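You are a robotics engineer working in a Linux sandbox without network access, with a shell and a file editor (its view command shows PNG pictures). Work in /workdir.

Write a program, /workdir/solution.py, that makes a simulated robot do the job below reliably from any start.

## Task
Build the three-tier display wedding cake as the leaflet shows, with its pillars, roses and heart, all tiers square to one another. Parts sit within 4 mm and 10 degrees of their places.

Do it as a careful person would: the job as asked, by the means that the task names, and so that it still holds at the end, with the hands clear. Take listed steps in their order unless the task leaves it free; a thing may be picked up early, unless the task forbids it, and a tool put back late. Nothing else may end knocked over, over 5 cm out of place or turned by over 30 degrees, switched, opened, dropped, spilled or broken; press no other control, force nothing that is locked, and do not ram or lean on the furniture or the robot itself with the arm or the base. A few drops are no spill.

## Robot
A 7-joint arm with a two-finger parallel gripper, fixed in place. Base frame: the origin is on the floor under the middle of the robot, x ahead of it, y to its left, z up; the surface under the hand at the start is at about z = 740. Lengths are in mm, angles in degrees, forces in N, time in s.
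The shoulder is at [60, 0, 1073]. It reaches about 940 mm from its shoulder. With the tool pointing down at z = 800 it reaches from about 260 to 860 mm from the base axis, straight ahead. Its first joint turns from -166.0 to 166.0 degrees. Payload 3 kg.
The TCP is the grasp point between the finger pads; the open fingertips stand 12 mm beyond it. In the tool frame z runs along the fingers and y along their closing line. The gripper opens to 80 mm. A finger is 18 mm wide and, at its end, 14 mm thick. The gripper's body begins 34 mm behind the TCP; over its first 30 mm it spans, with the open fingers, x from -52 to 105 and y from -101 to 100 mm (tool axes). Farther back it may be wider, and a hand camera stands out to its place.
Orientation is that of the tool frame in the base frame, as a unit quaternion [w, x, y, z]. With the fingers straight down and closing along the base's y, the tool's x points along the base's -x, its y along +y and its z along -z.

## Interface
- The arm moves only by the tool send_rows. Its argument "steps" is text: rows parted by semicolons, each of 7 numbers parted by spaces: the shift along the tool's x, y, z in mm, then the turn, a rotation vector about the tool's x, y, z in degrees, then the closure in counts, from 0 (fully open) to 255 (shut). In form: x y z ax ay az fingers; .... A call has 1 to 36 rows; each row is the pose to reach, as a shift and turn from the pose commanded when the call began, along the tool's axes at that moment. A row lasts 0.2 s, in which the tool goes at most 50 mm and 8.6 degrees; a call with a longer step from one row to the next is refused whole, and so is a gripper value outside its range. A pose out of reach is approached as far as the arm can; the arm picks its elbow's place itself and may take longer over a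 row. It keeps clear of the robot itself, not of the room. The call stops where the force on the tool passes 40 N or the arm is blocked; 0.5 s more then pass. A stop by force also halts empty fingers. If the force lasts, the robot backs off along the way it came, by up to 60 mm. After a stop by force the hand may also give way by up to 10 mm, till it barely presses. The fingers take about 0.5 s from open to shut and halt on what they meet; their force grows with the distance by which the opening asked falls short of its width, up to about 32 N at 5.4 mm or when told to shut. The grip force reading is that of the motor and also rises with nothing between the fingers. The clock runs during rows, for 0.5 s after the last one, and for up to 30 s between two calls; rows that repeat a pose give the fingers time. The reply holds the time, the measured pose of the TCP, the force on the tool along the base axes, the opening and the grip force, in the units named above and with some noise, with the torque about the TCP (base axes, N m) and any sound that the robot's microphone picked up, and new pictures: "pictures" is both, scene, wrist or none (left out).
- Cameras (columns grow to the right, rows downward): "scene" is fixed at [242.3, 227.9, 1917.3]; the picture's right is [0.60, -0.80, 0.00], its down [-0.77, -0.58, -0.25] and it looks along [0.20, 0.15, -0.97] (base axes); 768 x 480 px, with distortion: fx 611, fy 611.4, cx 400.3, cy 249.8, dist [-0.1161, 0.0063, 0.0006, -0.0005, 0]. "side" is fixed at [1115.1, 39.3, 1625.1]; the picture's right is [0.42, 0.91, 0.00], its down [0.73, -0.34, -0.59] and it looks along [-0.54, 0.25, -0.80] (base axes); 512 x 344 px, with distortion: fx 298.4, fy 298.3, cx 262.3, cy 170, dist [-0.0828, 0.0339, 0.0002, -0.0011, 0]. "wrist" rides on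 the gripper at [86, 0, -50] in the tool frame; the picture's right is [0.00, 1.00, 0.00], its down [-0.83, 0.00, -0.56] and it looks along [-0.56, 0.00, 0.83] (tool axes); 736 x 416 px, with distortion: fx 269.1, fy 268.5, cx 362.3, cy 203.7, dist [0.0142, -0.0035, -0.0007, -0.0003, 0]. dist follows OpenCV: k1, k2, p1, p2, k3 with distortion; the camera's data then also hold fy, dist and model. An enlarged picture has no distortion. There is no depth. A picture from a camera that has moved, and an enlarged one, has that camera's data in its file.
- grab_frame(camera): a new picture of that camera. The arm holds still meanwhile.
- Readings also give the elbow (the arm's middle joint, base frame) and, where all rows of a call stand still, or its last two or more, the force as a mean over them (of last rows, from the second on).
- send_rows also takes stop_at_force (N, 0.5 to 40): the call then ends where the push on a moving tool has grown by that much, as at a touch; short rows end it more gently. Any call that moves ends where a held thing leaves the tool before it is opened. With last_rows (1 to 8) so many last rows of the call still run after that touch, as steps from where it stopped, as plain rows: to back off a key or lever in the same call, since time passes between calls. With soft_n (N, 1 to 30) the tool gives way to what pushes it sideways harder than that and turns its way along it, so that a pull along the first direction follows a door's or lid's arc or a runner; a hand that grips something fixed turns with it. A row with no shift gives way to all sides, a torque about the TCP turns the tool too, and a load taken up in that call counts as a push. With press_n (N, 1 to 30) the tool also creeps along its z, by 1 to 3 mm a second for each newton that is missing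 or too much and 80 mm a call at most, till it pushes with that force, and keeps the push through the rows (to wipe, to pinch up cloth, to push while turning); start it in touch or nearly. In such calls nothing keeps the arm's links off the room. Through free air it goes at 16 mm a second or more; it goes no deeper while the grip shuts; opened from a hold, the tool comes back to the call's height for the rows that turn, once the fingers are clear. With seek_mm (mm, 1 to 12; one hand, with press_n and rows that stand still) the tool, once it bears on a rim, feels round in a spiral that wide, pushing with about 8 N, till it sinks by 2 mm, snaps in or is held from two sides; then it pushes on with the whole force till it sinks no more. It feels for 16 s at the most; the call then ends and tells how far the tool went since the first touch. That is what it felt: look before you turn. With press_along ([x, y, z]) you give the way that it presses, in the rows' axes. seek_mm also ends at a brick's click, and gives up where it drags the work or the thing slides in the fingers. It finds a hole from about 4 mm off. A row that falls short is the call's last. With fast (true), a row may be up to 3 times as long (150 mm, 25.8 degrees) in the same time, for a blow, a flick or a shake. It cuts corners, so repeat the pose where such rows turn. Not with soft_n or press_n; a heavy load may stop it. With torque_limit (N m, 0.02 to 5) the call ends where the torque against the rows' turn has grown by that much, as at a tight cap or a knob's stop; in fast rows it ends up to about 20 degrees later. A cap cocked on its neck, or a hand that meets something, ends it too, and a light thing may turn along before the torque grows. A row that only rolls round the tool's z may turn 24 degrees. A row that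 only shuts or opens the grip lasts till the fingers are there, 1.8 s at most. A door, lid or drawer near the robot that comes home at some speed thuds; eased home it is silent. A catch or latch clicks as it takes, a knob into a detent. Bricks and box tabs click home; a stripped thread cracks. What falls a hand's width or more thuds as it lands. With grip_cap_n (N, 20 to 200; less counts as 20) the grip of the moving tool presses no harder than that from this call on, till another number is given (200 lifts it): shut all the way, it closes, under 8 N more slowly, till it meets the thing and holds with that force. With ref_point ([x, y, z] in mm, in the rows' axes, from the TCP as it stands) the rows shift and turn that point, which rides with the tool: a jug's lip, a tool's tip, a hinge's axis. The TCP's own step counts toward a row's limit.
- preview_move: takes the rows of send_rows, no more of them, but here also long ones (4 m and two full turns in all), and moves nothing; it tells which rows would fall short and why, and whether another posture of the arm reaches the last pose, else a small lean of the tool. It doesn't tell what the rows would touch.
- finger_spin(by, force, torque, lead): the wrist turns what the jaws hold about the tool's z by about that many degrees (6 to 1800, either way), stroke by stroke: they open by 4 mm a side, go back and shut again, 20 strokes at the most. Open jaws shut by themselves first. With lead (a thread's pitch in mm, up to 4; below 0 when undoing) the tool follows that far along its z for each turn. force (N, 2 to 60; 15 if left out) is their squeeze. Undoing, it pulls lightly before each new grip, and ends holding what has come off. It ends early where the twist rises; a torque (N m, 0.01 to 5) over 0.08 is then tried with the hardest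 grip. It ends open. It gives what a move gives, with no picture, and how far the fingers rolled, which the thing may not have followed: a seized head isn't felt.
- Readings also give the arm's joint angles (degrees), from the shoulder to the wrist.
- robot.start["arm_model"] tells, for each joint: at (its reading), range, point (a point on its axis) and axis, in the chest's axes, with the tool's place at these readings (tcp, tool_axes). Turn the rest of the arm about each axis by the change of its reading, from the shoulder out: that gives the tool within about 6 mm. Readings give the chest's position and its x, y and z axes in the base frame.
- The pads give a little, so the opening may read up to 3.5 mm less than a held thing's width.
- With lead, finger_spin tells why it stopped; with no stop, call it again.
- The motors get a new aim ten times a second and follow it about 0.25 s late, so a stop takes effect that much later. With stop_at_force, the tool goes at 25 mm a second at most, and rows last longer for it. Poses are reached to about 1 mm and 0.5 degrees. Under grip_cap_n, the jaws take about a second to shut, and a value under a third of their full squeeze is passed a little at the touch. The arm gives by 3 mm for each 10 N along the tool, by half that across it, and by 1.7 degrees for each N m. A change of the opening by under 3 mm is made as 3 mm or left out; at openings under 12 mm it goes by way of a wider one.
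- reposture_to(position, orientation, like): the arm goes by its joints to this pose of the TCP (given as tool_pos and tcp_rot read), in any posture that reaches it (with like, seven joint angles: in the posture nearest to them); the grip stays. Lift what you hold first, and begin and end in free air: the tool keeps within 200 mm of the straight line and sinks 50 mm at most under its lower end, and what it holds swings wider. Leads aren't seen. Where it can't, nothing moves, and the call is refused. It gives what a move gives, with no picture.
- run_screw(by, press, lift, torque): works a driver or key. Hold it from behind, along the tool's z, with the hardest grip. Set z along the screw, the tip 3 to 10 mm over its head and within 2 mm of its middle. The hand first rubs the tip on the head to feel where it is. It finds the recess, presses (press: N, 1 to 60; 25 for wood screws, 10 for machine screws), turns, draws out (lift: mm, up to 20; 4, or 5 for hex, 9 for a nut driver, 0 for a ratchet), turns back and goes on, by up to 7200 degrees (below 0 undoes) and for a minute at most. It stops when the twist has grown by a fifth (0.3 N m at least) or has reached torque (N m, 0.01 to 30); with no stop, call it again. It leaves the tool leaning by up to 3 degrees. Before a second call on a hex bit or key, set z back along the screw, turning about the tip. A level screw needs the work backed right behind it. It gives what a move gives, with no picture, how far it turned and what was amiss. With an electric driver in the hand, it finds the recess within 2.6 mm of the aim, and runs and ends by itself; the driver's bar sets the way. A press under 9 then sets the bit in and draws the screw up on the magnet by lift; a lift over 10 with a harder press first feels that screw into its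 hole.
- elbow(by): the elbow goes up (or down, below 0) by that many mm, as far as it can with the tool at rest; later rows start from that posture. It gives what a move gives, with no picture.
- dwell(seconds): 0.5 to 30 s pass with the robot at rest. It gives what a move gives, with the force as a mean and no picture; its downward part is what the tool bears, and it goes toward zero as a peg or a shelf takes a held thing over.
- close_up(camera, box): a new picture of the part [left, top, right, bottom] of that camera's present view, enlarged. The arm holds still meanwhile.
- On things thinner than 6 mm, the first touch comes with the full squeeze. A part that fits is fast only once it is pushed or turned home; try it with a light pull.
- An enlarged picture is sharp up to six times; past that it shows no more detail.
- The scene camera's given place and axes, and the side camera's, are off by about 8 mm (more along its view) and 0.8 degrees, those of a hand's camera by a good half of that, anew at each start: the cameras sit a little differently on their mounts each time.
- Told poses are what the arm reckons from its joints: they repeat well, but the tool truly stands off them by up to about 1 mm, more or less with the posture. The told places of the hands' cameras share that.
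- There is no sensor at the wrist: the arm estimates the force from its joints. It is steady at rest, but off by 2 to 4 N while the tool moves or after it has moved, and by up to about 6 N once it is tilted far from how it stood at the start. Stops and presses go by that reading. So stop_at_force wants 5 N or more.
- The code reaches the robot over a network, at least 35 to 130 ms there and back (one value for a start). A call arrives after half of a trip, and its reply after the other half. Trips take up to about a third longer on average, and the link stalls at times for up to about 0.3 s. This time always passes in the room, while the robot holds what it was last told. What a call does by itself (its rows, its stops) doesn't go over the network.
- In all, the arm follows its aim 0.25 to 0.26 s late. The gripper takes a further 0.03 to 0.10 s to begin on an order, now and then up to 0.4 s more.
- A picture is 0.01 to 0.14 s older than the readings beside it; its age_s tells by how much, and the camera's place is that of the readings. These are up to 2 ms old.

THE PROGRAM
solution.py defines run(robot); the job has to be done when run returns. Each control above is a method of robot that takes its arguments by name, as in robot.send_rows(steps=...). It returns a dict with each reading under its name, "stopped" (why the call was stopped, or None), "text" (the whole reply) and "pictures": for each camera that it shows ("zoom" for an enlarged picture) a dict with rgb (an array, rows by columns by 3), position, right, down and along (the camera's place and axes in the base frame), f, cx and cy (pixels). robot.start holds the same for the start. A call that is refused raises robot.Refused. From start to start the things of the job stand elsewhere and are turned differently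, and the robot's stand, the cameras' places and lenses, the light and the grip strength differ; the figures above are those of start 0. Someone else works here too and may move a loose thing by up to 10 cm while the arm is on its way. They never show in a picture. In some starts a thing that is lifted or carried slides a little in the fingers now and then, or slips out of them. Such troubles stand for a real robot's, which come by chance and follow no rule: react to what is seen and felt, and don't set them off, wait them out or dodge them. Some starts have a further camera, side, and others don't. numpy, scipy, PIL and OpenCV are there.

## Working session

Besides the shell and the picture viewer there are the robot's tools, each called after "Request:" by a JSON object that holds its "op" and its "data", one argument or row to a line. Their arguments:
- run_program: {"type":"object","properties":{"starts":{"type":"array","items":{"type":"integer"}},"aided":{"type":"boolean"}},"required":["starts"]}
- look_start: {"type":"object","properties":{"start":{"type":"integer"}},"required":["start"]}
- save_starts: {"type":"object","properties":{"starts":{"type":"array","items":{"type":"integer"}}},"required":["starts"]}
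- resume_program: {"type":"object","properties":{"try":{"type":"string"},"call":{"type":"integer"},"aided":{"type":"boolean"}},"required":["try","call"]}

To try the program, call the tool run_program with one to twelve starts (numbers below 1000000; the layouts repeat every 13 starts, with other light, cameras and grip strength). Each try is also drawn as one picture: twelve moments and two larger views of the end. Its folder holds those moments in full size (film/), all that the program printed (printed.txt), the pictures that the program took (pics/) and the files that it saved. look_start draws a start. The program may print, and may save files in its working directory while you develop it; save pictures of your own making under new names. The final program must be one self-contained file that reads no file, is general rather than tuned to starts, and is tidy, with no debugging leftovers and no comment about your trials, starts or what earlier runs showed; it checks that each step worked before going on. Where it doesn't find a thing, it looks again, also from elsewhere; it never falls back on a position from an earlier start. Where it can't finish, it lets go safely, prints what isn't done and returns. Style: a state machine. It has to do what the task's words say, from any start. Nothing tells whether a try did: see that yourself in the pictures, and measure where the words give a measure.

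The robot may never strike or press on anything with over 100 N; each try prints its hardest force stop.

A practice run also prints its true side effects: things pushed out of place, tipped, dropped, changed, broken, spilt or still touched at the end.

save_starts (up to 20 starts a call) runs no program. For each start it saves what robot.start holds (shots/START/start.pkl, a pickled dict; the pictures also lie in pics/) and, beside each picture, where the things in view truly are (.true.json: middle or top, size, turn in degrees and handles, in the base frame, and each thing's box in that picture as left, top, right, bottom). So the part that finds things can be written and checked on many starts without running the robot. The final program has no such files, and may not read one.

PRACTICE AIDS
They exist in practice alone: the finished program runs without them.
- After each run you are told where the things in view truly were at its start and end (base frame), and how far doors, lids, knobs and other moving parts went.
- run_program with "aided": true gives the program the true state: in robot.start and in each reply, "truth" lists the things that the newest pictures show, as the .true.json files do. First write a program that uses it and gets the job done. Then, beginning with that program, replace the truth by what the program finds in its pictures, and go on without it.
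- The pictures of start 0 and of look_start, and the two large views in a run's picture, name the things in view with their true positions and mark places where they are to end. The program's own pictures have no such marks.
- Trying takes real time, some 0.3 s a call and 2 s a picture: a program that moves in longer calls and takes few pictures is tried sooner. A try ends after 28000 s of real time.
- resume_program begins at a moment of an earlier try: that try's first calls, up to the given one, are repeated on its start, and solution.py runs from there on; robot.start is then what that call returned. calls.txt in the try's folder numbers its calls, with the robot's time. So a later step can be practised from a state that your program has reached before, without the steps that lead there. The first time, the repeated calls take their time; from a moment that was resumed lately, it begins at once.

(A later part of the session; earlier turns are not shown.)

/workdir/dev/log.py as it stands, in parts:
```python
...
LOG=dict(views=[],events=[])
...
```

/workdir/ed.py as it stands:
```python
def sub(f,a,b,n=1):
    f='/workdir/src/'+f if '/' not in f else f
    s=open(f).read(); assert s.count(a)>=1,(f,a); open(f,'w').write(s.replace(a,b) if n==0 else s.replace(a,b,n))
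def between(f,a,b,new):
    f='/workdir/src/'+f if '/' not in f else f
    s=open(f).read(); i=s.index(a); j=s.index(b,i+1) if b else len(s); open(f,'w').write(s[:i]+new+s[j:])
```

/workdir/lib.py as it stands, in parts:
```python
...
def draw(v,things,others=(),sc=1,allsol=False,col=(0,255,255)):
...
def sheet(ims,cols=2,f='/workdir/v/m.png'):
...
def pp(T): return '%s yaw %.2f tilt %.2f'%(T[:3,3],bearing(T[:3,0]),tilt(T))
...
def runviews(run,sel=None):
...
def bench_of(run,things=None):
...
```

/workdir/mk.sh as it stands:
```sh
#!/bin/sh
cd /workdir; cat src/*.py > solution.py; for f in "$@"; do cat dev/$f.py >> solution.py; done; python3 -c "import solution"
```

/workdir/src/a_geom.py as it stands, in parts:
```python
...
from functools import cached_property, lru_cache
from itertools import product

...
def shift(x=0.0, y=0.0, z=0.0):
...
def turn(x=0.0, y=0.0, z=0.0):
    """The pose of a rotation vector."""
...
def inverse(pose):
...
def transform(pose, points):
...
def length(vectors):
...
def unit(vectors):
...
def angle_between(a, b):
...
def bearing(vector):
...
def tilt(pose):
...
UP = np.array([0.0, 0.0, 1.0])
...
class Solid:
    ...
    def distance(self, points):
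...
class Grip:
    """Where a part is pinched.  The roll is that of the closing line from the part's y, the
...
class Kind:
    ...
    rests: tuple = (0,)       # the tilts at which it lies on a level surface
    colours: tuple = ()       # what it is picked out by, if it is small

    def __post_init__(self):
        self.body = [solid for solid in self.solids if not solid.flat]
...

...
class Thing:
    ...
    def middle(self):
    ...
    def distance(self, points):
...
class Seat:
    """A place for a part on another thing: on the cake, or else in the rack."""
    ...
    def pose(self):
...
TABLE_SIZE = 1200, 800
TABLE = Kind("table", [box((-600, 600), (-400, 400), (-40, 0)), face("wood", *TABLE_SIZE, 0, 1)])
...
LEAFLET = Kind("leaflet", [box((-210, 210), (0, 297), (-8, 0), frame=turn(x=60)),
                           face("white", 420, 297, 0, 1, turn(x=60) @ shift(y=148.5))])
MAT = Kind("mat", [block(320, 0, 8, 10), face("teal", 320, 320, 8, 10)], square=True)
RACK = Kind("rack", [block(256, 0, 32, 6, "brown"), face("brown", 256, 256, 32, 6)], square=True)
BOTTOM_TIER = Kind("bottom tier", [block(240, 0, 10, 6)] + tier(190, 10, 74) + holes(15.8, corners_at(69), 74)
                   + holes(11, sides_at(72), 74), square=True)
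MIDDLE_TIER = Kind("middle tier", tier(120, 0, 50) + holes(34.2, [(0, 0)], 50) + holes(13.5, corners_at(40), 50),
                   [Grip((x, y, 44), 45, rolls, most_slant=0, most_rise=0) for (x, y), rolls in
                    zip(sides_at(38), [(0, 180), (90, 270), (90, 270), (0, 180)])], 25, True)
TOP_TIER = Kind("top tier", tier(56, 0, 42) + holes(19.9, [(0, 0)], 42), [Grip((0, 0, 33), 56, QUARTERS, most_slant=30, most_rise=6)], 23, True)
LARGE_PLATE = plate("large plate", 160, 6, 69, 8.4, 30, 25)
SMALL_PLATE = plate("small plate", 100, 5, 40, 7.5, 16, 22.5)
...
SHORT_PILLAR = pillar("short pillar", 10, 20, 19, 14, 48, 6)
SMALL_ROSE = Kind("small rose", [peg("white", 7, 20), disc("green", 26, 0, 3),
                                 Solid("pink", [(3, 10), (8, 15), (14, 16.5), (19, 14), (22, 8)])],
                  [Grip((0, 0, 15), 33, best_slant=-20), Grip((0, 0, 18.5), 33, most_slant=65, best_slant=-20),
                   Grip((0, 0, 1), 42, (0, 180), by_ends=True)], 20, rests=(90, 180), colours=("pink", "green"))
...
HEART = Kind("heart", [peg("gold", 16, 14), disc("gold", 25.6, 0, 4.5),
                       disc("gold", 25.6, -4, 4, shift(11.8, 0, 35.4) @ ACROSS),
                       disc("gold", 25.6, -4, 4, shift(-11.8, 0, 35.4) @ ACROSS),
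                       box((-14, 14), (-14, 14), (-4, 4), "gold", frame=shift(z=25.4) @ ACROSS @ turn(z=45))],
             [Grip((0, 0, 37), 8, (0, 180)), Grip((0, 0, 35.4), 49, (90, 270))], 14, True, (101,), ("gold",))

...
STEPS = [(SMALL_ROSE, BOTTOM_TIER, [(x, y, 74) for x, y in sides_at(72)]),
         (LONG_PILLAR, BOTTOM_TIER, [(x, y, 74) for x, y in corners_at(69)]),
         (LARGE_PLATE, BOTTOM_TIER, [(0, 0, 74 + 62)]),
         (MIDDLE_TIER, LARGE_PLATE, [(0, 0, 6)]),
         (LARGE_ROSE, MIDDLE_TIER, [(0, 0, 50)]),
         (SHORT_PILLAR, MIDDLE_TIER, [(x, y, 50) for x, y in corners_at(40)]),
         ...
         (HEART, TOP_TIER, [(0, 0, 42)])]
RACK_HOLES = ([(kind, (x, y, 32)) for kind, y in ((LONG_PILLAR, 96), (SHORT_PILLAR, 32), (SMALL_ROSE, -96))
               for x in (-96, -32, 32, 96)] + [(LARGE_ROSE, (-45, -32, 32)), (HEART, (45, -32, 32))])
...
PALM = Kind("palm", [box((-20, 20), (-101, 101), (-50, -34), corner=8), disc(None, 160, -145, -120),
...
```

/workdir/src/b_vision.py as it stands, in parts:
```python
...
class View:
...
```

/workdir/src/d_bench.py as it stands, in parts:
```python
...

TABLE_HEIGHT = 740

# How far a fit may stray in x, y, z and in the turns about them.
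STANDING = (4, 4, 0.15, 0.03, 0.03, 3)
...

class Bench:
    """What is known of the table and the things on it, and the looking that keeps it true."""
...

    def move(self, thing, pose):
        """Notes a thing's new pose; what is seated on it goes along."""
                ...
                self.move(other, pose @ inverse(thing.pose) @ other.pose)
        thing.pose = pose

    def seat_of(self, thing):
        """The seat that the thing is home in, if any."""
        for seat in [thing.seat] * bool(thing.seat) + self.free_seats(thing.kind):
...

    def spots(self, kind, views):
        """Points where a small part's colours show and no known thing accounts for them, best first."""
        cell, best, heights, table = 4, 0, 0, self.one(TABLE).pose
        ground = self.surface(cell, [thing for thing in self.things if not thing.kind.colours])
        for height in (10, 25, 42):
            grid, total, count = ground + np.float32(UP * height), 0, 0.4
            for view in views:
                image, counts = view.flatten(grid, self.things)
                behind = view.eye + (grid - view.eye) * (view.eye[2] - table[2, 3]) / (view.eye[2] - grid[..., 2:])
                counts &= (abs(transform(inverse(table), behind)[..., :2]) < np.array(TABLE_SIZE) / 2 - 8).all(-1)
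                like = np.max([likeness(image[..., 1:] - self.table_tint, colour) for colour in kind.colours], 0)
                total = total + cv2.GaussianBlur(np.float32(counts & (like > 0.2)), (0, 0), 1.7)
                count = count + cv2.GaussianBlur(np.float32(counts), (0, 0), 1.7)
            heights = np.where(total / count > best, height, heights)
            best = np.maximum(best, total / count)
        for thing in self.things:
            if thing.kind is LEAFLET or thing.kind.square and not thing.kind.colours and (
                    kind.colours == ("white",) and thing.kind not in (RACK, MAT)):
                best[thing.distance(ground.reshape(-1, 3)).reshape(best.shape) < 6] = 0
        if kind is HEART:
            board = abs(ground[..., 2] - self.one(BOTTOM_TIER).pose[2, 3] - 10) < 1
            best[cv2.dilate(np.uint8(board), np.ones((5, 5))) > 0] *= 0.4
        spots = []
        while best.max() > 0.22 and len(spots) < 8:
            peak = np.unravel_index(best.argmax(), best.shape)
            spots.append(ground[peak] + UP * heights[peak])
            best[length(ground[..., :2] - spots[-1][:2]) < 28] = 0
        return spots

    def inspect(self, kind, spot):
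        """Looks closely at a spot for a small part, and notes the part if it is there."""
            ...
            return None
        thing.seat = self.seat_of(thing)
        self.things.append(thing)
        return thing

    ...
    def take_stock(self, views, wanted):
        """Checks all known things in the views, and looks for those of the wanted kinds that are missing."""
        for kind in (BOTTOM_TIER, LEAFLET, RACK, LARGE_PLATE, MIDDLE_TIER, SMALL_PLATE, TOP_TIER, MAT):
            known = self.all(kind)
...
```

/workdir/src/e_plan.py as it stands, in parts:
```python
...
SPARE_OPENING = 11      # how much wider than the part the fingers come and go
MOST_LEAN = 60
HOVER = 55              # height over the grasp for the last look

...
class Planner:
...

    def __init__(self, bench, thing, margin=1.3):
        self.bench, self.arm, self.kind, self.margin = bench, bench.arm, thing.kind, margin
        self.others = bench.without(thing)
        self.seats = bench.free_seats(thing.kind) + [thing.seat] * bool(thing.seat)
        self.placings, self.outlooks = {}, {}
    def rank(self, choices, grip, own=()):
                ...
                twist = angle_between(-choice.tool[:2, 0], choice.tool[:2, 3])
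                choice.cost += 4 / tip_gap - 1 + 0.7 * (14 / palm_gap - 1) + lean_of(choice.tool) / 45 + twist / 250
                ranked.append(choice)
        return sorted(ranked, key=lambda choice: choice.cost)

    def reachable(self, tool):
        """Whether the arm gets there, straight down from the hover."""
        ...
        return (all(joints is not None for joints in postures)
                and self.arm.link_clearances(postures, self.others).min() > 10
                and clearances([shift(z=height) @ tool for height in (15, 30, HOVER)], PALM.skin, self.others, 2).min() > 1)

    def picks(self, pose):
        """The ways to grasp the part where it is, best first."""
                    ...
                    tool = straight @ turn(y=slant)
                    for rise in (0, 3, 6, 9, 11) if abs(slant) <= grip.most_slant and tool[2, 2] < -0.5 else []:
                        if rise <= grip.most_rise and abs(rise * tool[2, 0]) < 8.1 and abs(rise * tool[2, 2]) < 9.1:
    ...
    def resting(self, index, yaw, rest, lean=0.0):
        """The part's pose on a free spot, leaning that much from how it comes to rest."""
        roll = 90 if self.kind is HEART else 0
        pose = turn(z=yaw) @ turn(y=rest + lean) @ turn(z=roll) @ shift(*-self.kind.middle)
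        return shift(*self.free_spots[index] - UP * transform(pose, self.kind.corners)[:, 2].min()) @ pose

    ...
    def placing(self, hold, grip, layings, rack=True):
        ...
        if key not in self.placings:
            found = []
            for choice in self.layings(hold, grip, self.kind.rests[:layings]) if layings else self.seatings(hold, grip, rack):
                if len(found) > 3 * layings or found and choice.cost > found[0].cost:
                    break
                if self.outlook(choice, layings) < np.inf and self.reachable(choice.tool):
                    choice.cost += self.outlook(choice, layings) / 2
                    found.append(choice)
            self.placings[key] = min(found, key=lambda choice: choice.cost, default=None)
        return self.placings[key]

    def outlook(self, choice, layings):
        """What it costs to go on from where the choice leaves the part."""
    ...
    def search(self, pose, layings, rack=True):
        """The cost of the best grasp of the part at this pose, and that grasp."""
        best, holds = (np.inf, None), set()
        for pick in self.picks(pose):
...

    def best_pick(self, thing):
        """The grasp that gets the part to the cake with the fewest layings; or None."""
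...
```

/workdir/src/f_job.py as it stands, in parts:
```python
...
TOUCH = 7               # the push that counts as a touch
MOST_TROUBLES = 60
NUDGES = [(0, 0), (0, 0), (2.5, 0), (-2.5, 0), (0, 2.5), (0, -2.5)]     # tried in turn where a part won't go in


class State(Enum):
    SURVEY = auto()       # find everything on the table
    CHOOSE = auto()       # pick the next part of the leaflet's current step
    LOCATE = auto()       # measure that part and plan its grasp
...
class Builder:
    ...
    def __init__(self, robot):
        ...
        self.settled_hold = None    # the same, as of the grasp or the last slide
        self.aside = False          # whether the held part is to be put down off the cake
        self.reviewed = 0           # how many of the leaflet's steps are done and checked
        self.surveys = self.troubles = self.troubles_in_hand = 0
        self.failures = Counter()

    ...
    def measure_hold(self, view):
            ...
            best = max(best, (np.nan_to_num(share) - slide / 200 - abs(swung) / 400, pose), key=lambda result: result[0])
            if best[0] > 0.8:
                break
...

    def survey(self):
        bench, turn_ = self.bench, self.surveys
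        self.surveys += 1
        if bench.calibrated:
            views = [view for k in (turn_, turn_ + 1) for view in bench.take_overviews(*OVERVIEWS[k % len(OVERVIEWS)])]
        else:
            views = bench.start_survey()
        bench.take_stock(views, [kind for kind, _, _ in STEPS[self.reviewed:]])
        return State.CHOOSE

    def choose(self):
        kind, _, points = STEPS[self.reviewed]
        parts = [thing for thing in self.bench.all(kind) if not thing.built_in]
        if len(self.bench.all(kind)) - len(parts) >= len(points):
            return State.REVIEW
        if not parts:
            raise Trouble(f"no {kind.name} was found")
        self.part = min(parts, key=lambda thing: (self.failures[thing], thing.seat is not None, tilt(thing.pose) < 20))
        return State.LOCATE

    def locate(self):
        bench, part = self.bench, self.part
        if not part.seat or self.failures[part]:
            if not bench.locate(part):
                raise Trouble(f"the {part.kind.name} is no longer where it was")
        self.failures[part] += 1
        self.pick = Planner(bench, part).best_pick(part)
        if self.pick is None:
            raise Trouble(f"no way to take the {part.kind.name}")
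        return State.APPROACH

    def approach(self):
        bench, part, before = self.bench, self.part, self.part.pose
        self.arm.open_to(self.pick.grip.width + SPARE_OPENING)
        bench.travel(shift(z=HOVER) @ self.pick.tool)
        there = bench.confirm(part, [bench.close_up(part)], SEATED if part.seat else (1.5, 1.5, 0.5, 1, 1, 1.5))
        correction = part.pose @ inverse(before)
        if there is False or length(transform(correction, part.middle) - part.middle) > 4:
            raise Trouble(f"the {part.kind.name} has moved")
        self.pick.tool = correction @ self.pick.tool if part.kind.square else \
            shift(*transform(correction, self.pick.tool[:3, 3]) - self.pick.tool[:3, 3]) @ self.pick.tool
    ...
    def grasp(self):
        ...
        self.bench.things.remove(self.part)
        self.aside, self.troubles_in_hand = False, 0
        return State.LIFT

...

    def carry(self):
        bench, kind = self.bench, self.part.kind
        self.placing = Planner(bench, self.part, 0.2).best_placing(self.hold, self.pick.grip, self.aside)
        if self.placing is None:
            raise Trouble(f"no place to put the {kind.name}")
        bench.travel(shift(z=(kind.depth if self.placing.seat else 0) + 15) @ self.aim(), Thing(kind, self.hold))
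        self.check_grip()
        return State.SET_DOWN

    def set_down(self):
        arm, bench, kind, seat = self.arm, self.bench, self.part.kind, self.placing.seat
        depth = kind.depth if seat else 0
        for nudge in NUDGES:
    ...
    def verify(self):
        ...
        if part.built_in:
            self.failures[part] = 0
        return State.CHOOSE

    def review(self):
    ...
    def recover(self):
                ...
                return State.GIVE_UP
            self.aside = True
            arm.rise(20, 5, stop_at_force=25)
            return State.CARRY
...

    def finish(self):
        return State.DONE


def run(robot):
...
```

View /workdir/v/m.png

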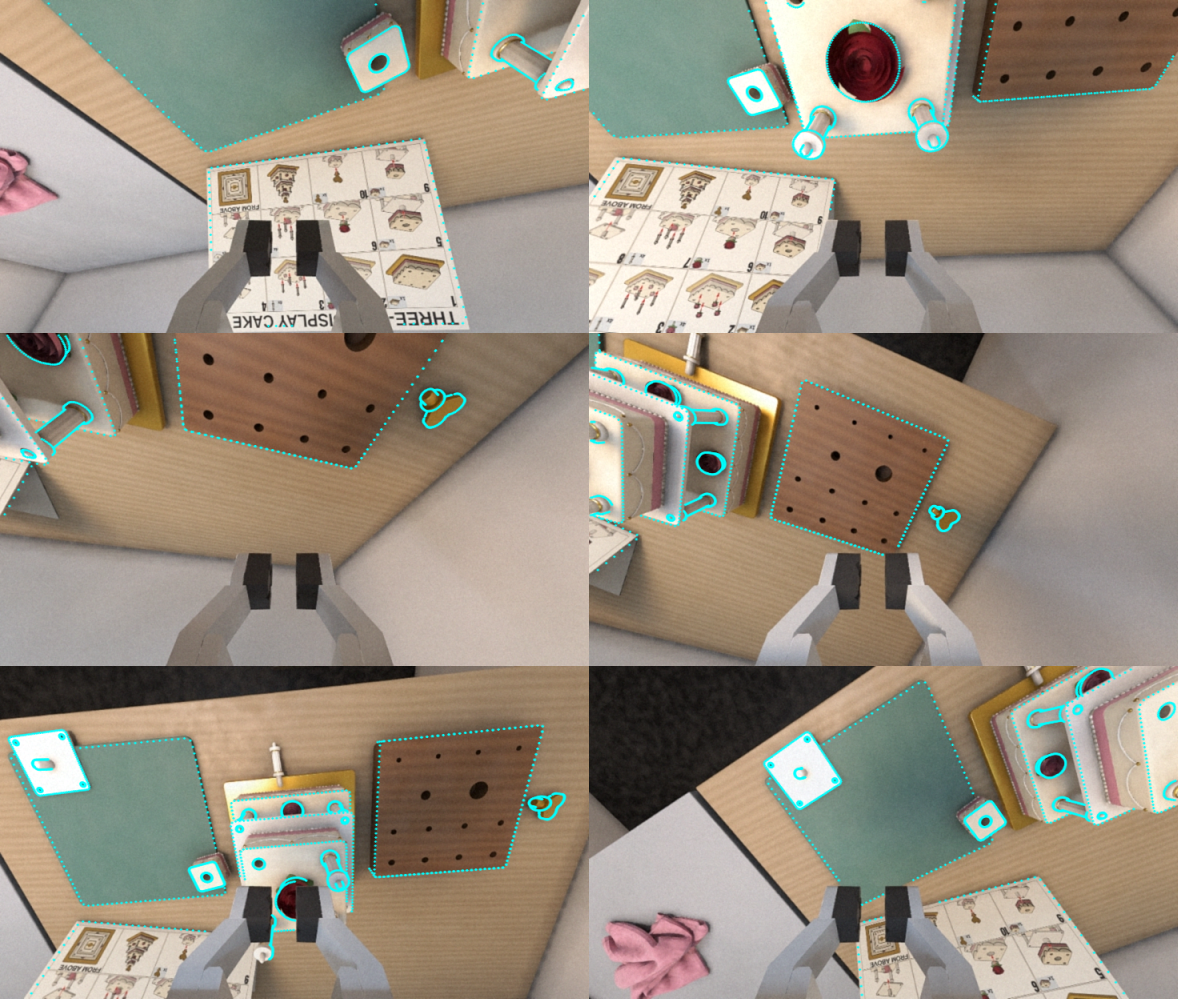

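```bash
cd /workdir; cat > t.py <<'E'
from ed import *
f='d_bench.py'
between(f,'    def spots','    def inspect','''    def spots(self, kind, views):
        """Points within reach where a small part's colours show and no known thing accounts for them, best first."""
        cell, best, heights, table = 4, 0, 0, self.one(TABLE).pose
        ground = self.surface(cell, [thing for thing in self.things if not thing.kind.colours])
        alike = [thing for thing in self.things if any(solid.colour in kind.colours for solid in thing.kind.solids)]
        for height in (10, 25, 42):
            grid, total, count = ground + np.float32(UP * height), 0, 0.4
            for view in views:
                image, counts = view.flatten(grid, self.things)
                behind = view.eye + (grid - view.eye) * (view.eye[2] - table[2, 3]) / (view.eye[2] - grid[..., 2:])
                counts &= (abs(transform(inverse(table), behind)[..., :2]) < np.array(TABLE_SIZE) / 2 - 8).all(-1)
                counts &= view.sample(view.project(grid), view.heights(alike)) == 0
                like = np.max([likeness(image[..., 1:] - self.table_tint, colour) for colour in kind.colours], 0)
                total = total + cv2.GaussianBlur(np.float32(counts & (like > 0.2)), (0, 0), 1.7)
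                count = count + cv2.GaussianBlur(np.float32(counts), (0, 0), 1.7)
            heights = np.where(total / count > best, height, heights)
            best = np.maximum(best, total / count)
        best[length(ground[..., :2]) > REACH] = 0
        if kind is HEART:
            board = abs(ground[..., 2] - self.one(BOTTOM_TIER).pose[2, 3] - 10) < 1
            best[cv2.dilate(np.uint8(board), np.ones((5, 5))) > 0] *= 0.4
        spots = []
        while best.max() > 0.22 and len(spots) < 8:
            peak = np.unravel_index(best.argmax(), best.shape)
            spots.append(ground[peak] + UP * heights[peak])
            best[length(ground[..., :2] - spots[-1][:2]) < 28] = 0
        return spots

''')
sub(f,'TABLE_HEIGHT = 740\n','TABLE_HEIGHT = 740\nREACH = 980\n')
sub(f,'''    def move(self, thing, pose):''','''    def cake_before(self, kind):
        """The parts that will stand on the cake when a kind's turn comes."""
        things = self.all(BOTTOM_TIER)
        for part, holder, points in takewhile(lambda step: step[0] is not kind, STEPS):
            base = next(thing for thing in things if thing.kind is holder)
            things += [Thing(part, base.pose @ shift(*point)) for point in points]
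        return things[1:]

    def move(self, thing, pose):''')
sub('a_geom.py','from itertools import product','from itertools import product, takewhile')
f='e_plan.py'
sub(f,'''    def __init__(self, bench, thing, margin=1.3):
        self.bench, self.arm, self.kind, self.margin = bench, bench.arm, thing.kind, margin
        self.others = bench.without(thing)
''','''    def __init__(self, bench, thing, margin=1.3, to_come=()):
        self.bench, self.arm, self.kind, self.margin = bench, bench.arm, thing.kind, margin
        self.others = [*bench.without(thing), *to_come]
''')
sub(f,'''                choice.cost += 4 / tip_gap - 1 + 0.7 * (14 / palm_gap - 1) + lean_of(choice.tool) / 45 + twist / 250
''','''                inward = -choice.tool[:2, 2] @ unit(choice.tool[:2, 3])
                choice.cost += 4 / tip_gap - 1 + 0.7 * (14 / palm_gap - 1)
                choice.cost += lean_of(choice.tool) / 45 + twist / 250 + 3 * max(inward - 0.15, 0)
''')
sub(f,'.min() > 10\n','.min() > 15\n')
between(f,'    def best_pick',None,'''    def any_pick(self, thing):
        """The handiest grasp, wherever the part can go from there; or None."""
        return next((pick for pick in self.picks(thing.pose) if self.reachable(pick.tool)), None)

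    def best_pick(self, thing):
        """The grasp that gets the part to the cake with the fewest layings; or None."""
        for layings in range(len(self.kind.rests) + 1):
            pick = self.search(thing.pose, layings, thing.seat is None and tilt(thing.pose) > 20)[1]
            if pick:
                return pick
        return self.any_pick(thing)

    def best_placing(self, hold, grip, aside):
        """Where to put the held part, or None.  With aside at 1 it stays off the cake, at 2 also off the rack."""
        seats = self.seats
        self.seats = [seat for seat in seats if aside < (1 if seat.on_cake else 2)]
        placing, self.seats, self.placings = self.placing(hold, grip, 0), seats, {}
        for layings in range(1, len(self.kind.rests) + 1):
            placing = placing or self.placing(hold, grip, layings)
        return placing or next((choice for rest in (*self.kind.rests, 0) for choice in self.layings(hold, grip, [rest])
                                if self.reachable(choice.tool)), None)
''')
f='f_job.py'
sub(f,'''    CHOOSE = auto() ''','''    FORESEE = auto()      # find a later part that the growing cake would put out of reach
    CHOOSE = auto() ''')
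sub(f,'''        self.aside = False          # whether the held part is to be put down off the cake
''','''        self.early = False          # whether the part is only being brought nearer, before its turn
''')
sub(f,'''NUDGES = [(0, 0), (0, 0), (2.5, 0), (-2.5, 0), (0, 2.5), (0, -2.5)]     # tried in turn where a part won't go in''',
'''NUDGES = [(0, 0), (0, 0), (3, 0), (-3, 0), (0, 2.5), (0, -2.5)]     # tried in turn where a part won't go in''')
sub(f,'if best[0] > 0.8:','if best[0] > 0.9:')
between(f,'    def survey','    def approach','''    def survey(self):
        bench, first = self.bench, self.surveys == 0
        if bench.calibrated:
            views = [view for k in (0, 1) for view in bench.take_overviews(*OVERVIEWS[(self.surveys + k) % len(OVERVIEWS)])]
        else:
            views = bench.start_survey()
        self.surveys += 1
        bench.take_stock(views, [kind for kind, _, _ in (STEPS if first else STEPS[self.reviewed:][:1])])
        if self.surveys < 3 and not all(bench.all(kind) for kind in LARGE):
            return State.SURVEY
        return State.FORESEE

    def foresee(self):
        bench = self.bench
        for part in (thing for kind, _, _ in STEPS[self.reviewed + 1:] for thing in bench.all(kind)):
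            if not (part.seat or self.failures[part] > 2
                    or Planner(bench, part, to_come=bench.cake_before(part.kind)).any_pick(part)):
                if Planner(bench, part).any_pick(part):
                    self.part, self.early = part, True
                    return State.LOCATE
        return State.CHOOSE

    def choose(self):
        kind, _, points = STEPS[self.reviewed]
        parts = [thing for thing in self.bench.all(kind) if not thing.built_in]
        if len(self.bench.all(kind)) - len(parts) >= len(points):
            return State.REVIEW
        if not parts:
            raise Trouble(f"no {kind.name} was found")
        self.part = min(parts, key=lambda thing: (self.failures[thing], thing.seat is not None, tilt(thing.pose) < 20))
        self.early = False
        return State.LOCATE

    def locate(self):
        bench, part = self.bench, self.part
        if (not part.seat or self.failures[part]) and not bench.locate(part):
            raise Trouble(f"the {part.kind.name} is no longer where it was")
        self.failures[part] += 1
        planner = Planner(bench, part)
        self.pick = planner.any_pick(part) if self.early else planner.best_pick(part)
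        if self.pick is None:
            raise Trouble(f"no way to take the {part.kind.name}")
        return State.APPROACH

''')
sub(f,'''        bench.travel(shift(z=HOVER) @ self.pick.tool)
''','''        if not bench.travel(shift(z=HOVER) @ self.pick.tool):
            raise Trouble(f"no free way to the {part.kind.name}")
''')
sub(f,'''        self.aside, self.troubles_in_hand = False, 0
''','''        self.troubles_in_hand = 0
''')
between(f,'    def carry','    def set_down','''    def carry(self):
        bench, kind = self.bench, self.part.kind
        planner = Planner(bench, self.part, 0.2, bench.cake_before(kind) if self.early else ())
        self.placing = planner.best_placing(self.hold, self.pick.grip, 1 if self.early else self.troubles_in_hand % 3)
        if self.placing is None:
            raise Trouble(f"no place to put the {kind.name}")
        if not bench.travel(shift(z=(kind.depth if self.placing.seat else 0) + 15) @ self.aim(), Thing(kind, self.hold)):
            raise Trouble(f"no free way for the {kind.name}")
        self.check_grip()
        return State.SET_DOWN

''')
sub(f,'''            self.aside = True
''','')
sub(f,'''            self.failures[part] = 0
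        return State.CHOOSE
''','''            self.failures[part] = 0
        return State.FORESEE if self.early else State.CHOOSE
''')
sub(f,'''    def finish(self):
        return State.DONE
''','''    def finish(self):
        self.bench.travel(hand_pose(AT_REST))
        return State.DONE
''')
sub(f,'MOST_TROUBLES = 60\n','MOST_TROUBLES = 60\nAT_REST = np.array([430, 60, 1200, 0, 0, 0])\n')
sub('a_geom.py','RACK_HOLES = (','LARGE = (BOTTOM_TIER, LEAFLET, RACK, LARGE_PLATE, MIDDLE_TIER, SMALL_PLATE, TOP_TIER, MAT)\nRACK_HOLES = (')
sub('d_bench.py','(BOTTOM_TIER, LEAFLET, RACK, LARGE_PLATE, MIDDLE_TIER, SMALL_PLATE, TOP_TIER, MAT)','LARGE')
E
python3 t.py; cat > t.py <<'E'
from lib import *
run='013_start4'
b=bench_of(run); V,LOG=runviews(run,range(185,248))
for a in (185,194,209):
    views=[v for v in V if a<=v.index<a+9]
    print(b.spots(SHORT_PILLAR,views))
for run in sorted(os.path.basename(d) for d in glob.glob('runs/011_*')):
    if run.endswith('t10'): continue
    b=bench_of(run); t0=time.time(); out=[]
    for t in b.things:
        if t.kind.grips and t.kind is not SMALL_ROSE:
            P=Planner(b,t,to_come=b.cake_before(t.kind)); p=P.any_pick(t)
            if p is None or p.cost>1.5: out.append((t.kind.name,t.pose[:3,3].round(),p and round(p.cost,1),bool(Planner(b,t).any_pick(t))))
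    print(run,out,'%.1f'%(time.time()-t0))
E
python3 t.py
```

```text
[array([471.53, 356.75, 751.02]), array([452.13, 540.64, 793.52]), array([647.36, 571.33, 766.08]), array([457.72, 512.34, 857.44]), array([655.63, 472.31, 893.26]), array([477.24, 385.02, 766.03]), array([474.79, 557.56, 776.52]), array([514.48, 597.07, 793.52])]
[array([468.7 , 359.58, 751.02]), array([485.72, 382.17, 766.03]), array([452.11, 534.98, 793.52]), array([469.13, 557.57, 776.52]), array([452.05, 506.7 , 857.44])]
[array([468.7 , 359.58, 751.02]), array([485.72, 382.17, 766.03]), array([511.65, 599.91, 776.52])]
011_start0 [] 12.1
011_start1 [] 2.1
011_start11 [] 0.4
011_start12 [('top tier', array([755., 343., 746.]), None, True)] 12.5
011_start2 [('top tier', array([808., 377., 741.]), None, True)] 12.5
011_start4 [('heart', array([221., 787., 754.]), None, False)] 13.4
011_start5 [] 13.1
011_start6 [('heart', array([ 59., 489., 754.]), np.float64(1.8), True)] 12.3
011_start7 [] 13.3
011_start8 [] 12.5
011_start9 [] 12.9
```

```bash
cd /workdir; cat > t.py <<'E'
from lib import *
b=bench_of('011_start4'); t=b.one(HEART); arm=b.arm; P=Planner(b,t)
print(pp(t.pose),t.pose[:3,:3], transform(inverse(b.one(TABLE).pose),t.middle), transform(inverse(b.one(RACK).pose),t.middle))
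picks=P.picks(t.pose); print(len(picks))
for p in picks:
    js=[arm.posture(shift(z=h)@p.tool) for h in (0,HOVER)]
    if abs(p.tool[2,3]-picks[0].tool[2,3])<.1: print(hand_state(p.tool),'%.1f'%p.cost,js[0],js[1] is not None, arm.link_clearances(js,P.others) if all(j is not None for j in js) else '')
V,LOG=runviews('011_start4')
vs=[v for v in V if v.shows(v.project(t.middle),40)]
sheet([draw(v,[t]) for v in vs[:2]+vs[-2:]],2)
E
python3 t.py
```

```text
[221.04 786.96 754.22] yaw -155.09 tilt 104.47 [[-0.9  -0.   -0.43]
 [-0.42  0.28  0.87]
 [ 0.12  0.96 -0.25]] [-481.7  -154.34    9.22] [-192.06   12.57    9.79]
0
```

View /workdir/v/m.png

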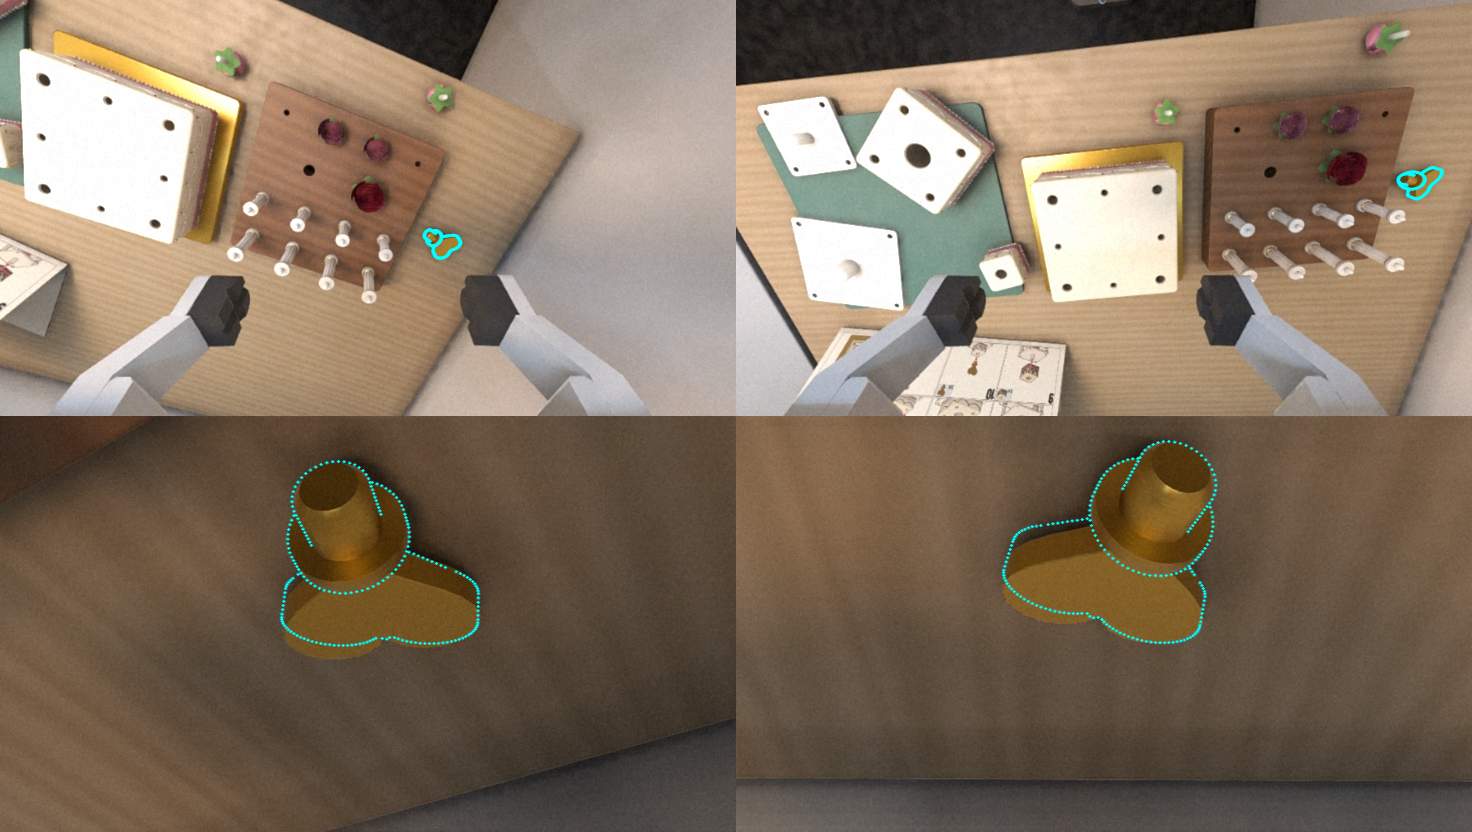

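```bash
cd /workdir; cat > t.py <<'E'
from ed import *
f='a_geom.py'
sub(f,'''    colours: tuple = ()       # what it is picked out by, if it is small
''','''    colours: tuple = ()       # what it is picked out by, if it is small
    most_lean: float = 60     # how far the hand may lean with it
''')
sub(f,'''[Grip((0, 0, 37), 8, (0, 180)), Grip((0, 0, 35.4), 49, (90, 270))], 14, True, (101,), ("gold",))''',
'''[Grip((0, 0, 37), 8, (0, 180)), Grip((0, 0, 35.4), 49, (90, 270))], 14, True, (101.4,), ("gold",), 105)''')
f='e_plan.py'
sub(f,'MOST_LEAN = 60\n','')
sub(f,'MOST_LEAN','self.kind.most_lean',0)
sub(f,'(0, 3, 6, 9, 11)','(0, 3, 6, 7.5, 9, 11)')
f='d_bench.py'
sub(f,'''    def inspect(self, kind, spot):''','''    def lay_flat(self, thing, views):
        """Corrects the pose of a heart that lies on its face: it has only one way to do so."""
        if thing.kind is HEART and abs(tilt(thing.pose) - HEART.rests[0]) < 7 and abs(thing.pose[2, 0]) < 0.2:
            pose = shift(*thing.middle) @ turn(z=bearing(thing.pose[:3, 2])) @ lying(HEART, HEART.rests[0])
            low = transform(pose, HEART.corners)[:, 2].min()
            gap = min(other.distance(np.r_[thing.middle[:2], low][None])[0] for other in self.without(thing))
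            if gap < 3:
                thing.pose = fit(Thing(HEART, shift(z=-gap) @ pose), views, self.without(thing), STANDING)[0]

    def inspect(self, kind, spot):''')
sub(f,'''        thing.seat = self.seat_of(thing)
        self.things.append(thing)
''','''        self.lay_flat(thing, views)
        thing.seat = self.seat_of(thing)
        self.things.append(thing)
''')
sub(f,'''            thing.pose = pose
        if there:
''','''            thing.pose = pose
            self.lay_flat(thing, views)
        if there:
''')
sub(f,'''class Bench:''','''def lying(kind, rest):
    """A part's pose about its middle when it is tipped toward x by that angle."""
    return turn(y=rest) @ turn(z=90 * (kind is HEART)) @ shift(*-kind.middle)


class Bench:''')
sub('e_plan.py','''        roll = 90 if self.kind is HEART else 0
        pose = turn(z=yaw) @ turn(y=rest + lean) @ turn(z=roll) @ shift(*-self.kind.middle)
''','''        pose = turn(z=yaw) @ lying(self.kind, rest + lean)
''')
E
python3 t.py; cat > t.py <<'E'
from lib import *
for run in ('011_start4','011_start6'):
    b=bench_of(run); t=b.one(HEART); arm=b.arm
    V,LOG=runviews(run); vs=[v for v in V if v.lens is None and v.shows(v.project(t.middle),100) and length(v.eye-t.middle)<300]
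    print(pp(t.pose),len(vs)); b.lay_flat(t,vs); print(pp(t.pose),fit(t,vs,b.without(t),STANDING)[1])
    ghosts=b.cake_before(HEART)
    b.things=[x for x in b.things if not x.kind.grips or x is t]+ghosts
    top=ghosts[-1]; top.seat=Seat(TOP_TIER,ghosts[-2],(0,0,5)); b.seats=[s for s in b.seats if s.kind is not HEART or not s.on_cake]+[Seat(HEART,top,(0,0,42))]
    t0=time.time(); P=Planner(b,t); p=P.best_pick(t); print(hand_state(p.tool),p.cost,p.grip,time.time()-t0,arm.posture(p.tool))
    hold=inverse(p.tool)@p.part; q=P.best_placing(hold,p.grip,0); print(hand_state(q.tool),lean_of(q.tool),q.cost,q.seat and q.seat.on_cake,arm.posture(q.tool))
    arm.pose=shift(z=34)@p.tool; arm.joints=arm.posture(arm.pose); b.things.remove(t)
    legs=arm.route(shift(z=29)@q.tool,b.things,np.vstack([hand_skin(49),transform(hold,HEART.skin)])); print([hand_state(l[-1]) for l in legs],time.time()-t0)
E
python3 t.py
```

```text
[221.04 786.96 754.22] yaw -155.09 tilt 104.47 3
[221.13 786.82 754.05] yaw -153.21 tilt 101.41 0.8404605263157895Traceback (most recent call last):
  File "/workdir/t.py", line 9, in <module>
    t0=time.time(); P=Planner(b,t); p=P.best_pick(t); print(hand_state(p.tool),p.cost,p.grip,time.time()-t0,arm.posture(p.tool))
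                                                                       ^^^^^^
AttributeError: 'NoneType' object has no attribute 'tool'
```

```bash
cd /workdir; cat > t2.py <<'E'
from lib import *
run='011_start4'
b=bench_of(run); t=b.one(HEART); arm=b.arm
V,LOG=runviews(run); vs=[v for v in V if v.lens is None and v.shows(v.project(t.middle),100) and length(v.eye-t.middle)<300]
b.lay_flat(t,vs)
ghosts=b.cake_before(HEART)
b.things=[x for x in b.things if not x.kind.grips or x is t]+ghosts
P=Planner(b,t); picks=P.picks(t.pose); print(len(picks),b.one(TABLE).pose[2,3])
for p in picks[:60:3]:
    js=[arm.posture(shift(z=h)@p.tool) for h in (0,HOVER)]
    print(hand_state(p.tool),'%.1f'%p.cost,js[0],js[1] is not None, arm.link_clearances(js,P.others) if all(j is not None for j in js) else '')
E
python3 t2.py
```

```text
8 740.8255259892521
[205.49 817.79 756.05  -1.26  -0.63 116.79] 1.8 None False 
[205.49 817.79 754.55  -1.26  -0.63 116.79] 2.8 None False 
[205.49 817.79 756.05   7.66   3.87 -63.21] 5.1 None False 
```

```bash
cd /workdir; python3 - <<'E'
from ed import *
sub('a_geom.py','''[Grip((0, 0, 37), 8, (0, 180)), Grip((0, 0, 35.4), 49, (90, 270))], 14, True, (101.4,), ("gold",), 105)''',
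'''[Grip((0, 0, 37), 8, (0, 180)), *(Grip((0, y, 35.4), 49, (90, 270)) for y in (-2.5, 2.5))],
             14, True, (101.4,), ("gold",), 105)''')
E
python3 t2.py; python3 t.py
```

```text
28 740.8255259892521
[205.26 818.24 757.    -1.26  -0.63 116.79] 1.3 None False 
[205.26 818.24 758.5    3.2    1.62 116.79] 1.5 None False 
[205.26 818.24 757.     7.66   3.87 116.79] 1.9 None False 
[205.26 818.24 757.    -5.73  -2.89 116.79] 2.5 None False 
[205.26 818.24 758.5   12.13   6.13 -63.21] 2.7 None False 
[205.26 818.24 757.    12.13   6.13 -63.21] 3.1 None False 
[205.26 818.24 758.5   29.98  15.14 -63.21] 3.5 None False 
[205.26 818.24 760.5   34.44  17.4  -63.21] 4.3 None False 
[205.26 818.24 758.5    7.66   3.87 -63.21] 4.7 None False 
[205.26 818.24 757.    12.13   6.13 116.79] 7.3 None True 
[221.04 786.96 754.22] yaw -155.09 tilt 104.47 3
[221.13 786.82 754.05] yaw -153.21 tilt 101.41 0.8404605263157895Traceback (most recent call last):
  File "/workdir/t.py", line 9, in <module>
    t0=time.time(); P=Planner(b,t); p=P.best_pick(t); print(hand_state(p.tool),p.cost,p.grip,time.time()-t0,arm.posture(p.tool))
                                                                       ^^^^^^
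AttributeError: 'NoneType' object has no attribute 'tool'
```

```bash
cd /workdir; python3 - <<'E'
from ed import *
sub('a_geom.py','''for y in (-2.5, 2.5))],''','''for y in (-2.5, 2.5)),
              Grip((0, 0, 2.2), 25.6, (75, 90, 105, 255, 270, 285)), Grip((0, 0, 17), 60, (0, 180), by_ends=True)],''')
E
sed -i 's/for p in picks\[:60:3\]:/for p in picks:/; s/    print(hand_state(p.tool)/    if js[0] is not None: print(p.grip.point,hand_state(p.tool)/' t2.py; python3 t2.py | head -30; python3 t.py
```

```text
126 740.8255259892521
(0, 0, 2.2) [220.16 788.74 756.62   3.2    1.62 116.79] 0.9 [ 77.99  78.26   0.26  38.24   2.27  60.72 -39.82] True [65.07 65.29]
(0, 0, 2.2) [220.16 788.74 759.62   3.2    1.62 116.79] 1.1 [ 77.99  77.64   0.26  38.94   2.28  60.64 -39.83] True [65.06 65.29]
(0, 0, 2.2) [220.16 788.74 759.62   7.66   3.87 116.79] 1.2 [ 77.15  71.74   0.9   51.11   5.92  50.65 -42.92] True [75.73 76.16]
(0, 0, 2.2) [220.16 788.74 761.12   3.2    1.62 116.79] 1.3 [ 77.99  77.34   0.25  39.27   2.28  60.61 -39.83] True [65.05 65.29]
(0, 0, 2.2) [220.16 788.74 761.12   7.66   3.87 116.79] 1.4 [ 77.16  71.52   0.89  51.3    5.93  50.69 -42.91] True [75.73 76.18]
(0, 0, 2.2) [220.16 788.74 756.62   7.66   3.87 116.79] 1.5 [ 77.15  72.18   0.92  50.74   5.91  50.58 -42.92] True [75.72 76.12]
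(0, 0, 2.2) [220.16 788.74 762.62   3.2    1.62 116.79] 1.5 [ 77.99  77.05   0.25  39.59   2.28  60.58 -39.83] True [65.05 65.29]
(0, 0, 2.2) [220.16 788.74 762.62   7.66   3.87 116.79] 1.6 [ 77.16  71.3    0.89  51.47   5.93  50.73 -42.91] True [75.74 76.63]
(0, 0, 2.2) [220.16 788.74 762.62  12.13   6.13 116.79] 2.4 [ 76.35  68.26   1.6   58.51  10.53  43.25 -47.04] True [84.36 85.74]
(0, 0, 2.2) [220.16 788.74 761.12  12.13   6.13 116.79] 2.5 [ 76.35  68.47   1.61  58.35  10.52  43.2  -47.04] True [84.34 85.71]
(0, 0, 2.2) [220.16 788.74 759.62  12.13   6.13 116.79] 2.9 [ 76.34  68.68   1.63  58.19  10.51  43.15 -47.05] True [84.33 85.68]
(0, 0, 2.2) [220.16 788.74 762.62   5.72 -13.65 119.6 ] 4.1 [ 81.39  70.51  -1.58  53.55 -14.74  49.   -29.57] True [50.63 50.46]
(0, 0, 2.2) [220.16 788.74 762.62  10.1  -11.13 120.24] 4.4 [ 80.68  67.38  -1.56  60.68 -11.96  40.64 -31.68] True [67.67 67.98]
(0, 0, 17) [213.62 801.69 759.69   4.51  -8.92  26.8 ] 5.1 [80.84 79.68 -0.49 36.14 -8.92 58.58 58.29] True [45.17 45.11]
(0, 0, 17) [213.62 801.69 759.69   6.76 -13.39  26.8 ] 5.3 [ 81.88  74.59  -1.57  46.57 -13.85  50.91  62.87] True [40.86 40.3 ]
(0, 0, 17) [ 213.62  801.69  759.69    4.51   -8.92 -153.2 ] 5.4 [  80.84   79.57   -0.49   36.32   -8.93   58.5  -121.7 ] True [45.29 45.22]
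(0, 0, 17) [213.62 801.69 758.19   6.76 -13.39  26.8 ] 5.5 [ 81.88  74.83  -1.58  46.36 -13.84  50.89  62.88] True [40.89 40.31]
(0, 0, 17) [ 213.62  801.69  759.69    6.76  -13.39 -153.2 ] 5.7 [  81.88   74.54   -1.57   46.67  -13.86   50.87 -117.12] True [40.85 40.3 ]
(0, 0, 17) [ 213.62  801.69  758.19    6.76  -13.39 -153.2 ] 5.9 [  81.88   74.78   -1.58   46.45  -13.84   50.85 -117.12] True [40.88 40.31]
(0, 0, 17) [213.62 801.69 759.69   9.01 -17.85  26.8 ] 6.0 [ 82.89  72.28  -2.54  51.95 -19.66  45.94  68.16] True [34.59 34.22]
(0, 0, 17) [213.62 801.69 758.19   9.01 -17.85  26.8 ] 6.1 [ 82.9   72.51  -2.56  51.75 -19.64  45.91  68.16] True [34.61 34.23]
(0, 0, 17) [213.62 801.69 756.69   6.76 -13.39  26.8 ] 6.1 [ 81.88  75.07  -1.6   46.13 -13.82  50.87  62.88] True [40.93 40.31]
(0, 0, 17) [ 213.62  801.69  759.69    9.01  -17.85 -153.2 ] 6.3 [  82.89   72.24   -2.54   52.02  -19.67   45.9  -111.83] True [34.59 34.22]
(0, 0, 17) [ 213.62  801.69  758.19    9.01  -17.85 -153.2 ] 6.4 [  82.89   72.47   -2.56   51.82  -19.65   45.87 -111.83] True [34.61 34.22]
(0, 0, 17) [ 213.62  801.69  756.69    6.76  -13.39 -153.2 ] 6.4 [  81.88   75.02   -1.6    46.23  -13.83   50.83 -117.11] True [40.92 40.31]
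(0, 0, 17) [213.62 801.69 756.69   9.01 -17.85  26.8 ] 7.1 [ 82.9   72.74  -2.58  51.55 -19.62  45.88  68.17] True [34.64 34.23]
(0, 0, 17) [ 213.62  801.69  756.69    9.01  -17.85 -153.2 ] 7.4 [  82.9    72.7    -2.59   51.62  -19.62   45.84 -111.82] True [34.63 34.23]
(0, 0, 17) [213.62 801.69 759.69  11.27 -22.31  26.8 ] 7.7 [ 83.97  70.81  -3.72  55.73 -26.01  42.17  74.16] True [28.31 28.04]
(0, 0, 17) [213.62 801.69 758.19  11.27 -22.31  26.8 ] 7.9 [ 83.98  71.03  -3.75  55.54 -25.98  42.14  74.17] True [28.33 28.04]
[221.04 786.96 754.22] yaw -155.09 tilt 104.47 3
[221.13 786.82 754.05] yaw -153.21 tilt 101.41 0.8404605263157895
[220.16 788.74 756.62   3.2    1.62 116.79] 0.8770010863235604 Grip(point=(0, 0, 2.2), width=25.6, rolls=(75, 90, 105, 255, 270, 285), most_slant=180, best_slant=0, most_rise=11, by_ends=False) 68.12503933906555 [ 77.99  78.26   0.26  38.24   2.27  60.72 -39.82]
[642.09 243.63 764.94  -3.12  -1.8  -60.  ] 3.5999999999999943 4.073940465178392 None [ 24.03  41.34  -0.98 107.16  -5.67  31.21  88.16]
[array([220.16, 788.74, 868.94,   3.2 ,   1.62, 116.79]), array([351.02, 356.07, 868.94,   0.  ,   0.  , 116.79]), array([351.02, 356.07, 868.94,   0.  ,   0.  , -60.  ]), array([642.09, 243.63, 868.94,  -3.12,  -1.8 , -60.  ]), array([642.09, 243.63, 793.94,  -3.12,  -1.8 , -60.  ])] 68.86849784851074
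[ 59.46 489.33 753.8 ] yaw -33.67 tilt 100.53 3
[ 59.5  489.32 753.75] yaw -33.83 tilt 101.40 0.7474600870827286
[  39.9   460.09  758.21   46.85  -31.41 -123.83] 3.1844738397725183 Grip(point=(0, 2.5, 35.4), width=49, rolls=(90, 270), most_slant=180, best_slant=0, most_rise=11, by_ends=False) 2.9276838302612305 [ 102.81   28.05   -0.05  143.57 -128.74   50.85   -7.82]
[ 350.88  462.82 1060.95   30.55  -33.06   42.76] 45.01240973144289 2.5405634312145144 True [ 46.94  -8.24   4.4  141.65 -70.94   5.91  77.35]
[array([  39.9 ,  460.09, 1089.95,   46.85,  -31.41, -123.83]), array([ 350.88,  462.82, 1089.95,   30.55,  -33.06,   42.76])] 3.0140669345855713
```

```bash
cd /workdir; python3 - <<'E'
from ed import *
f='e_plan.py'
sub(f,'''                inward = -choice.tool[:2, 2] @ unit(choice.tool[:2, 3])
                choice.cost += 4 / tip_gap - 1 + 0.7 * (14 / palm_gap - 1)
                choice.cost += lean_of(choice.tool) / 45 + twist / 250 + 3 * max(inward - 0.15, 0)
''','''                choice.cost += 4 / tip_gap - 1 + 0.7 * (14 / palm_gap - 1) + lean_of(choice.tool) / 45 + twist / 250
''')
between(f,'    def reachable','    def picks','''    def strain(self, tool):
        """What it costs the arm to get there straight down from the hover; infinite if it can't."""
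        postures = [self.arm.posture(shift(z=height) @ tool) for height in (0, HOVER)]
        if (any(joints is None for joints in postures) or self.arm.link_clearances(postures, self.others).min() < 15
                or clearances([shift(z=height) @ tool for height in (15, 30, HOVER)], PALM.skin, self.others, 2).min() < 1):
            return np.inf
        return max(15 - postures[0][5], 0) / 20 + max(45 - postures[0][3], 0) / 20

''')
between(f,'            found = []','    def outlook','''            found = []
            for choice in self.layings(hold, grip, self.kind.rests[:layings]) if layings else self.seatings(hold, grip, rack):
                if len(found) > 3 or any(other.cost <= choice.cost for other in found):
                    break
                if self.outlook(choice, layings) < np.inf:
                    choice.cost += self.outlook(choice, layings) / 2 + self.strain(choice.tool)
                    found += [choice] * bool(choice.cost < np.inf)
            self.placings[key] = min(found, key=lambda choice: choice.cost, default=None)
        return self.placings[key]

''')
between(f,'        best, holds = ','    def any_pick','''        found, holds = [], set()
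        for pick in self.picks(pose):
            if len(found) > (2 if layings else 20) or any(cost <= pick.cost for cost, _ in found):
                break
            hold = inverse(pick.tool) @ pick.part
            key = (pick.grip, *np.round(hold[:3, 2] * 25), *np.round(hold[:3, 3] * 0.7))
            if key in holds or not (layings or angle_between(hold[:3, 2], -UP) < self.kind.most_lean):
                continue
            strain = self.strain(pick.tool)
            if strain < np.inf:
                holds.add(key)
                placing = self.placing(hold, pick.grip, layings, rack)
                if placing:
                    found.append((pick.cost + strain + placing.cost, pick))
        return min(found, key=lambda result: result[0], default=(np.inf, None))

''')
sub(f,'if self.reachable(pick.tool)), None)','if self.strain(pick.tool) < np.inf), None)')
sub(f,'if self.reachable(choice.tool)), None)','if self.strain(choice.tool) < np.inf), None)')
E
python3 t.py; ./mk.sh log tr; rm -f debug.txt
```

```text
[221.04 786.96 754.22] yaw -155.09 tilt 104.47 3
[221.13 786.82 754.05] yaw -153.21 tilt 101.41 0.8404605263157895
[220.16 788.74 756.62   3.2    1.62 116.79] 0.8770010863235604 Grip(point=(0, 0, 2.2), width=25.6, rolls=(75, 90, 105, 255, 270, 285), most_slant=180, best_slant=0, most_rise=11, by_ends=False) 56.68605041503906 [ 77.99  78.26   0.26  38.24   2.27  60.72 -39.82]
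[636.75 238.28 764.94  -1.8   -3.12 -30.  ] 3.5999999999999943 4.680232112213554 None [ 23.61  40.09  -0.95 110.25  -4.9   27.57  57.21]
[array([220.16, 788.74, 868.94,   3.2 ,   1.62, 116.79]), array([350.93, 356.16, 868.94,   0.  ,   0.  , 116.79]), array([350.93, 356.16, 868.94,   0.  ,   0.  , -30.  ]), array([636.75, 238.28, 868.94,  -1.8 ,  -3.12, -30.  ]), array([636.75, 238.28, 793.94,  -1.8 ,  -3.12, -30.  ])] 57.27278733253479
[ 59.46 489.33 753.8 ] yaw -33.67 tilt 100.53 3
[ 59.5  489.32 753.75] yaw -33.83 tilt 101.40 0.7474600870827286
[  39.9   460.09  758.21   46.85  -31.41 -123.83] 3.1844738397725183 Grip(point=(0, 2.5, 35.4), width=49, rolls=(90, 270), most_slant=180, best_slant=0, most_rise=11, by_ends=False) 2.554474115371704 [ 102.81   28.05   -0.05  143.57 -128.74   50.85   -7.82]
[ 350.88  462.82 1060.95   30.55  -33.06   42.76] 45.01240973144289 2.9951803409860354 True [ 46.94  -8.24   4.4  141.65 -70.94   5.91  77.35]
[array([  39.9 ,  460.09, 1089.95,   46.85,  -31.41, -123.83]), array([ 350.88,  462.82, 1089.95,   30.55,  -33.06,   42.76])] 2.6360909938812256
```

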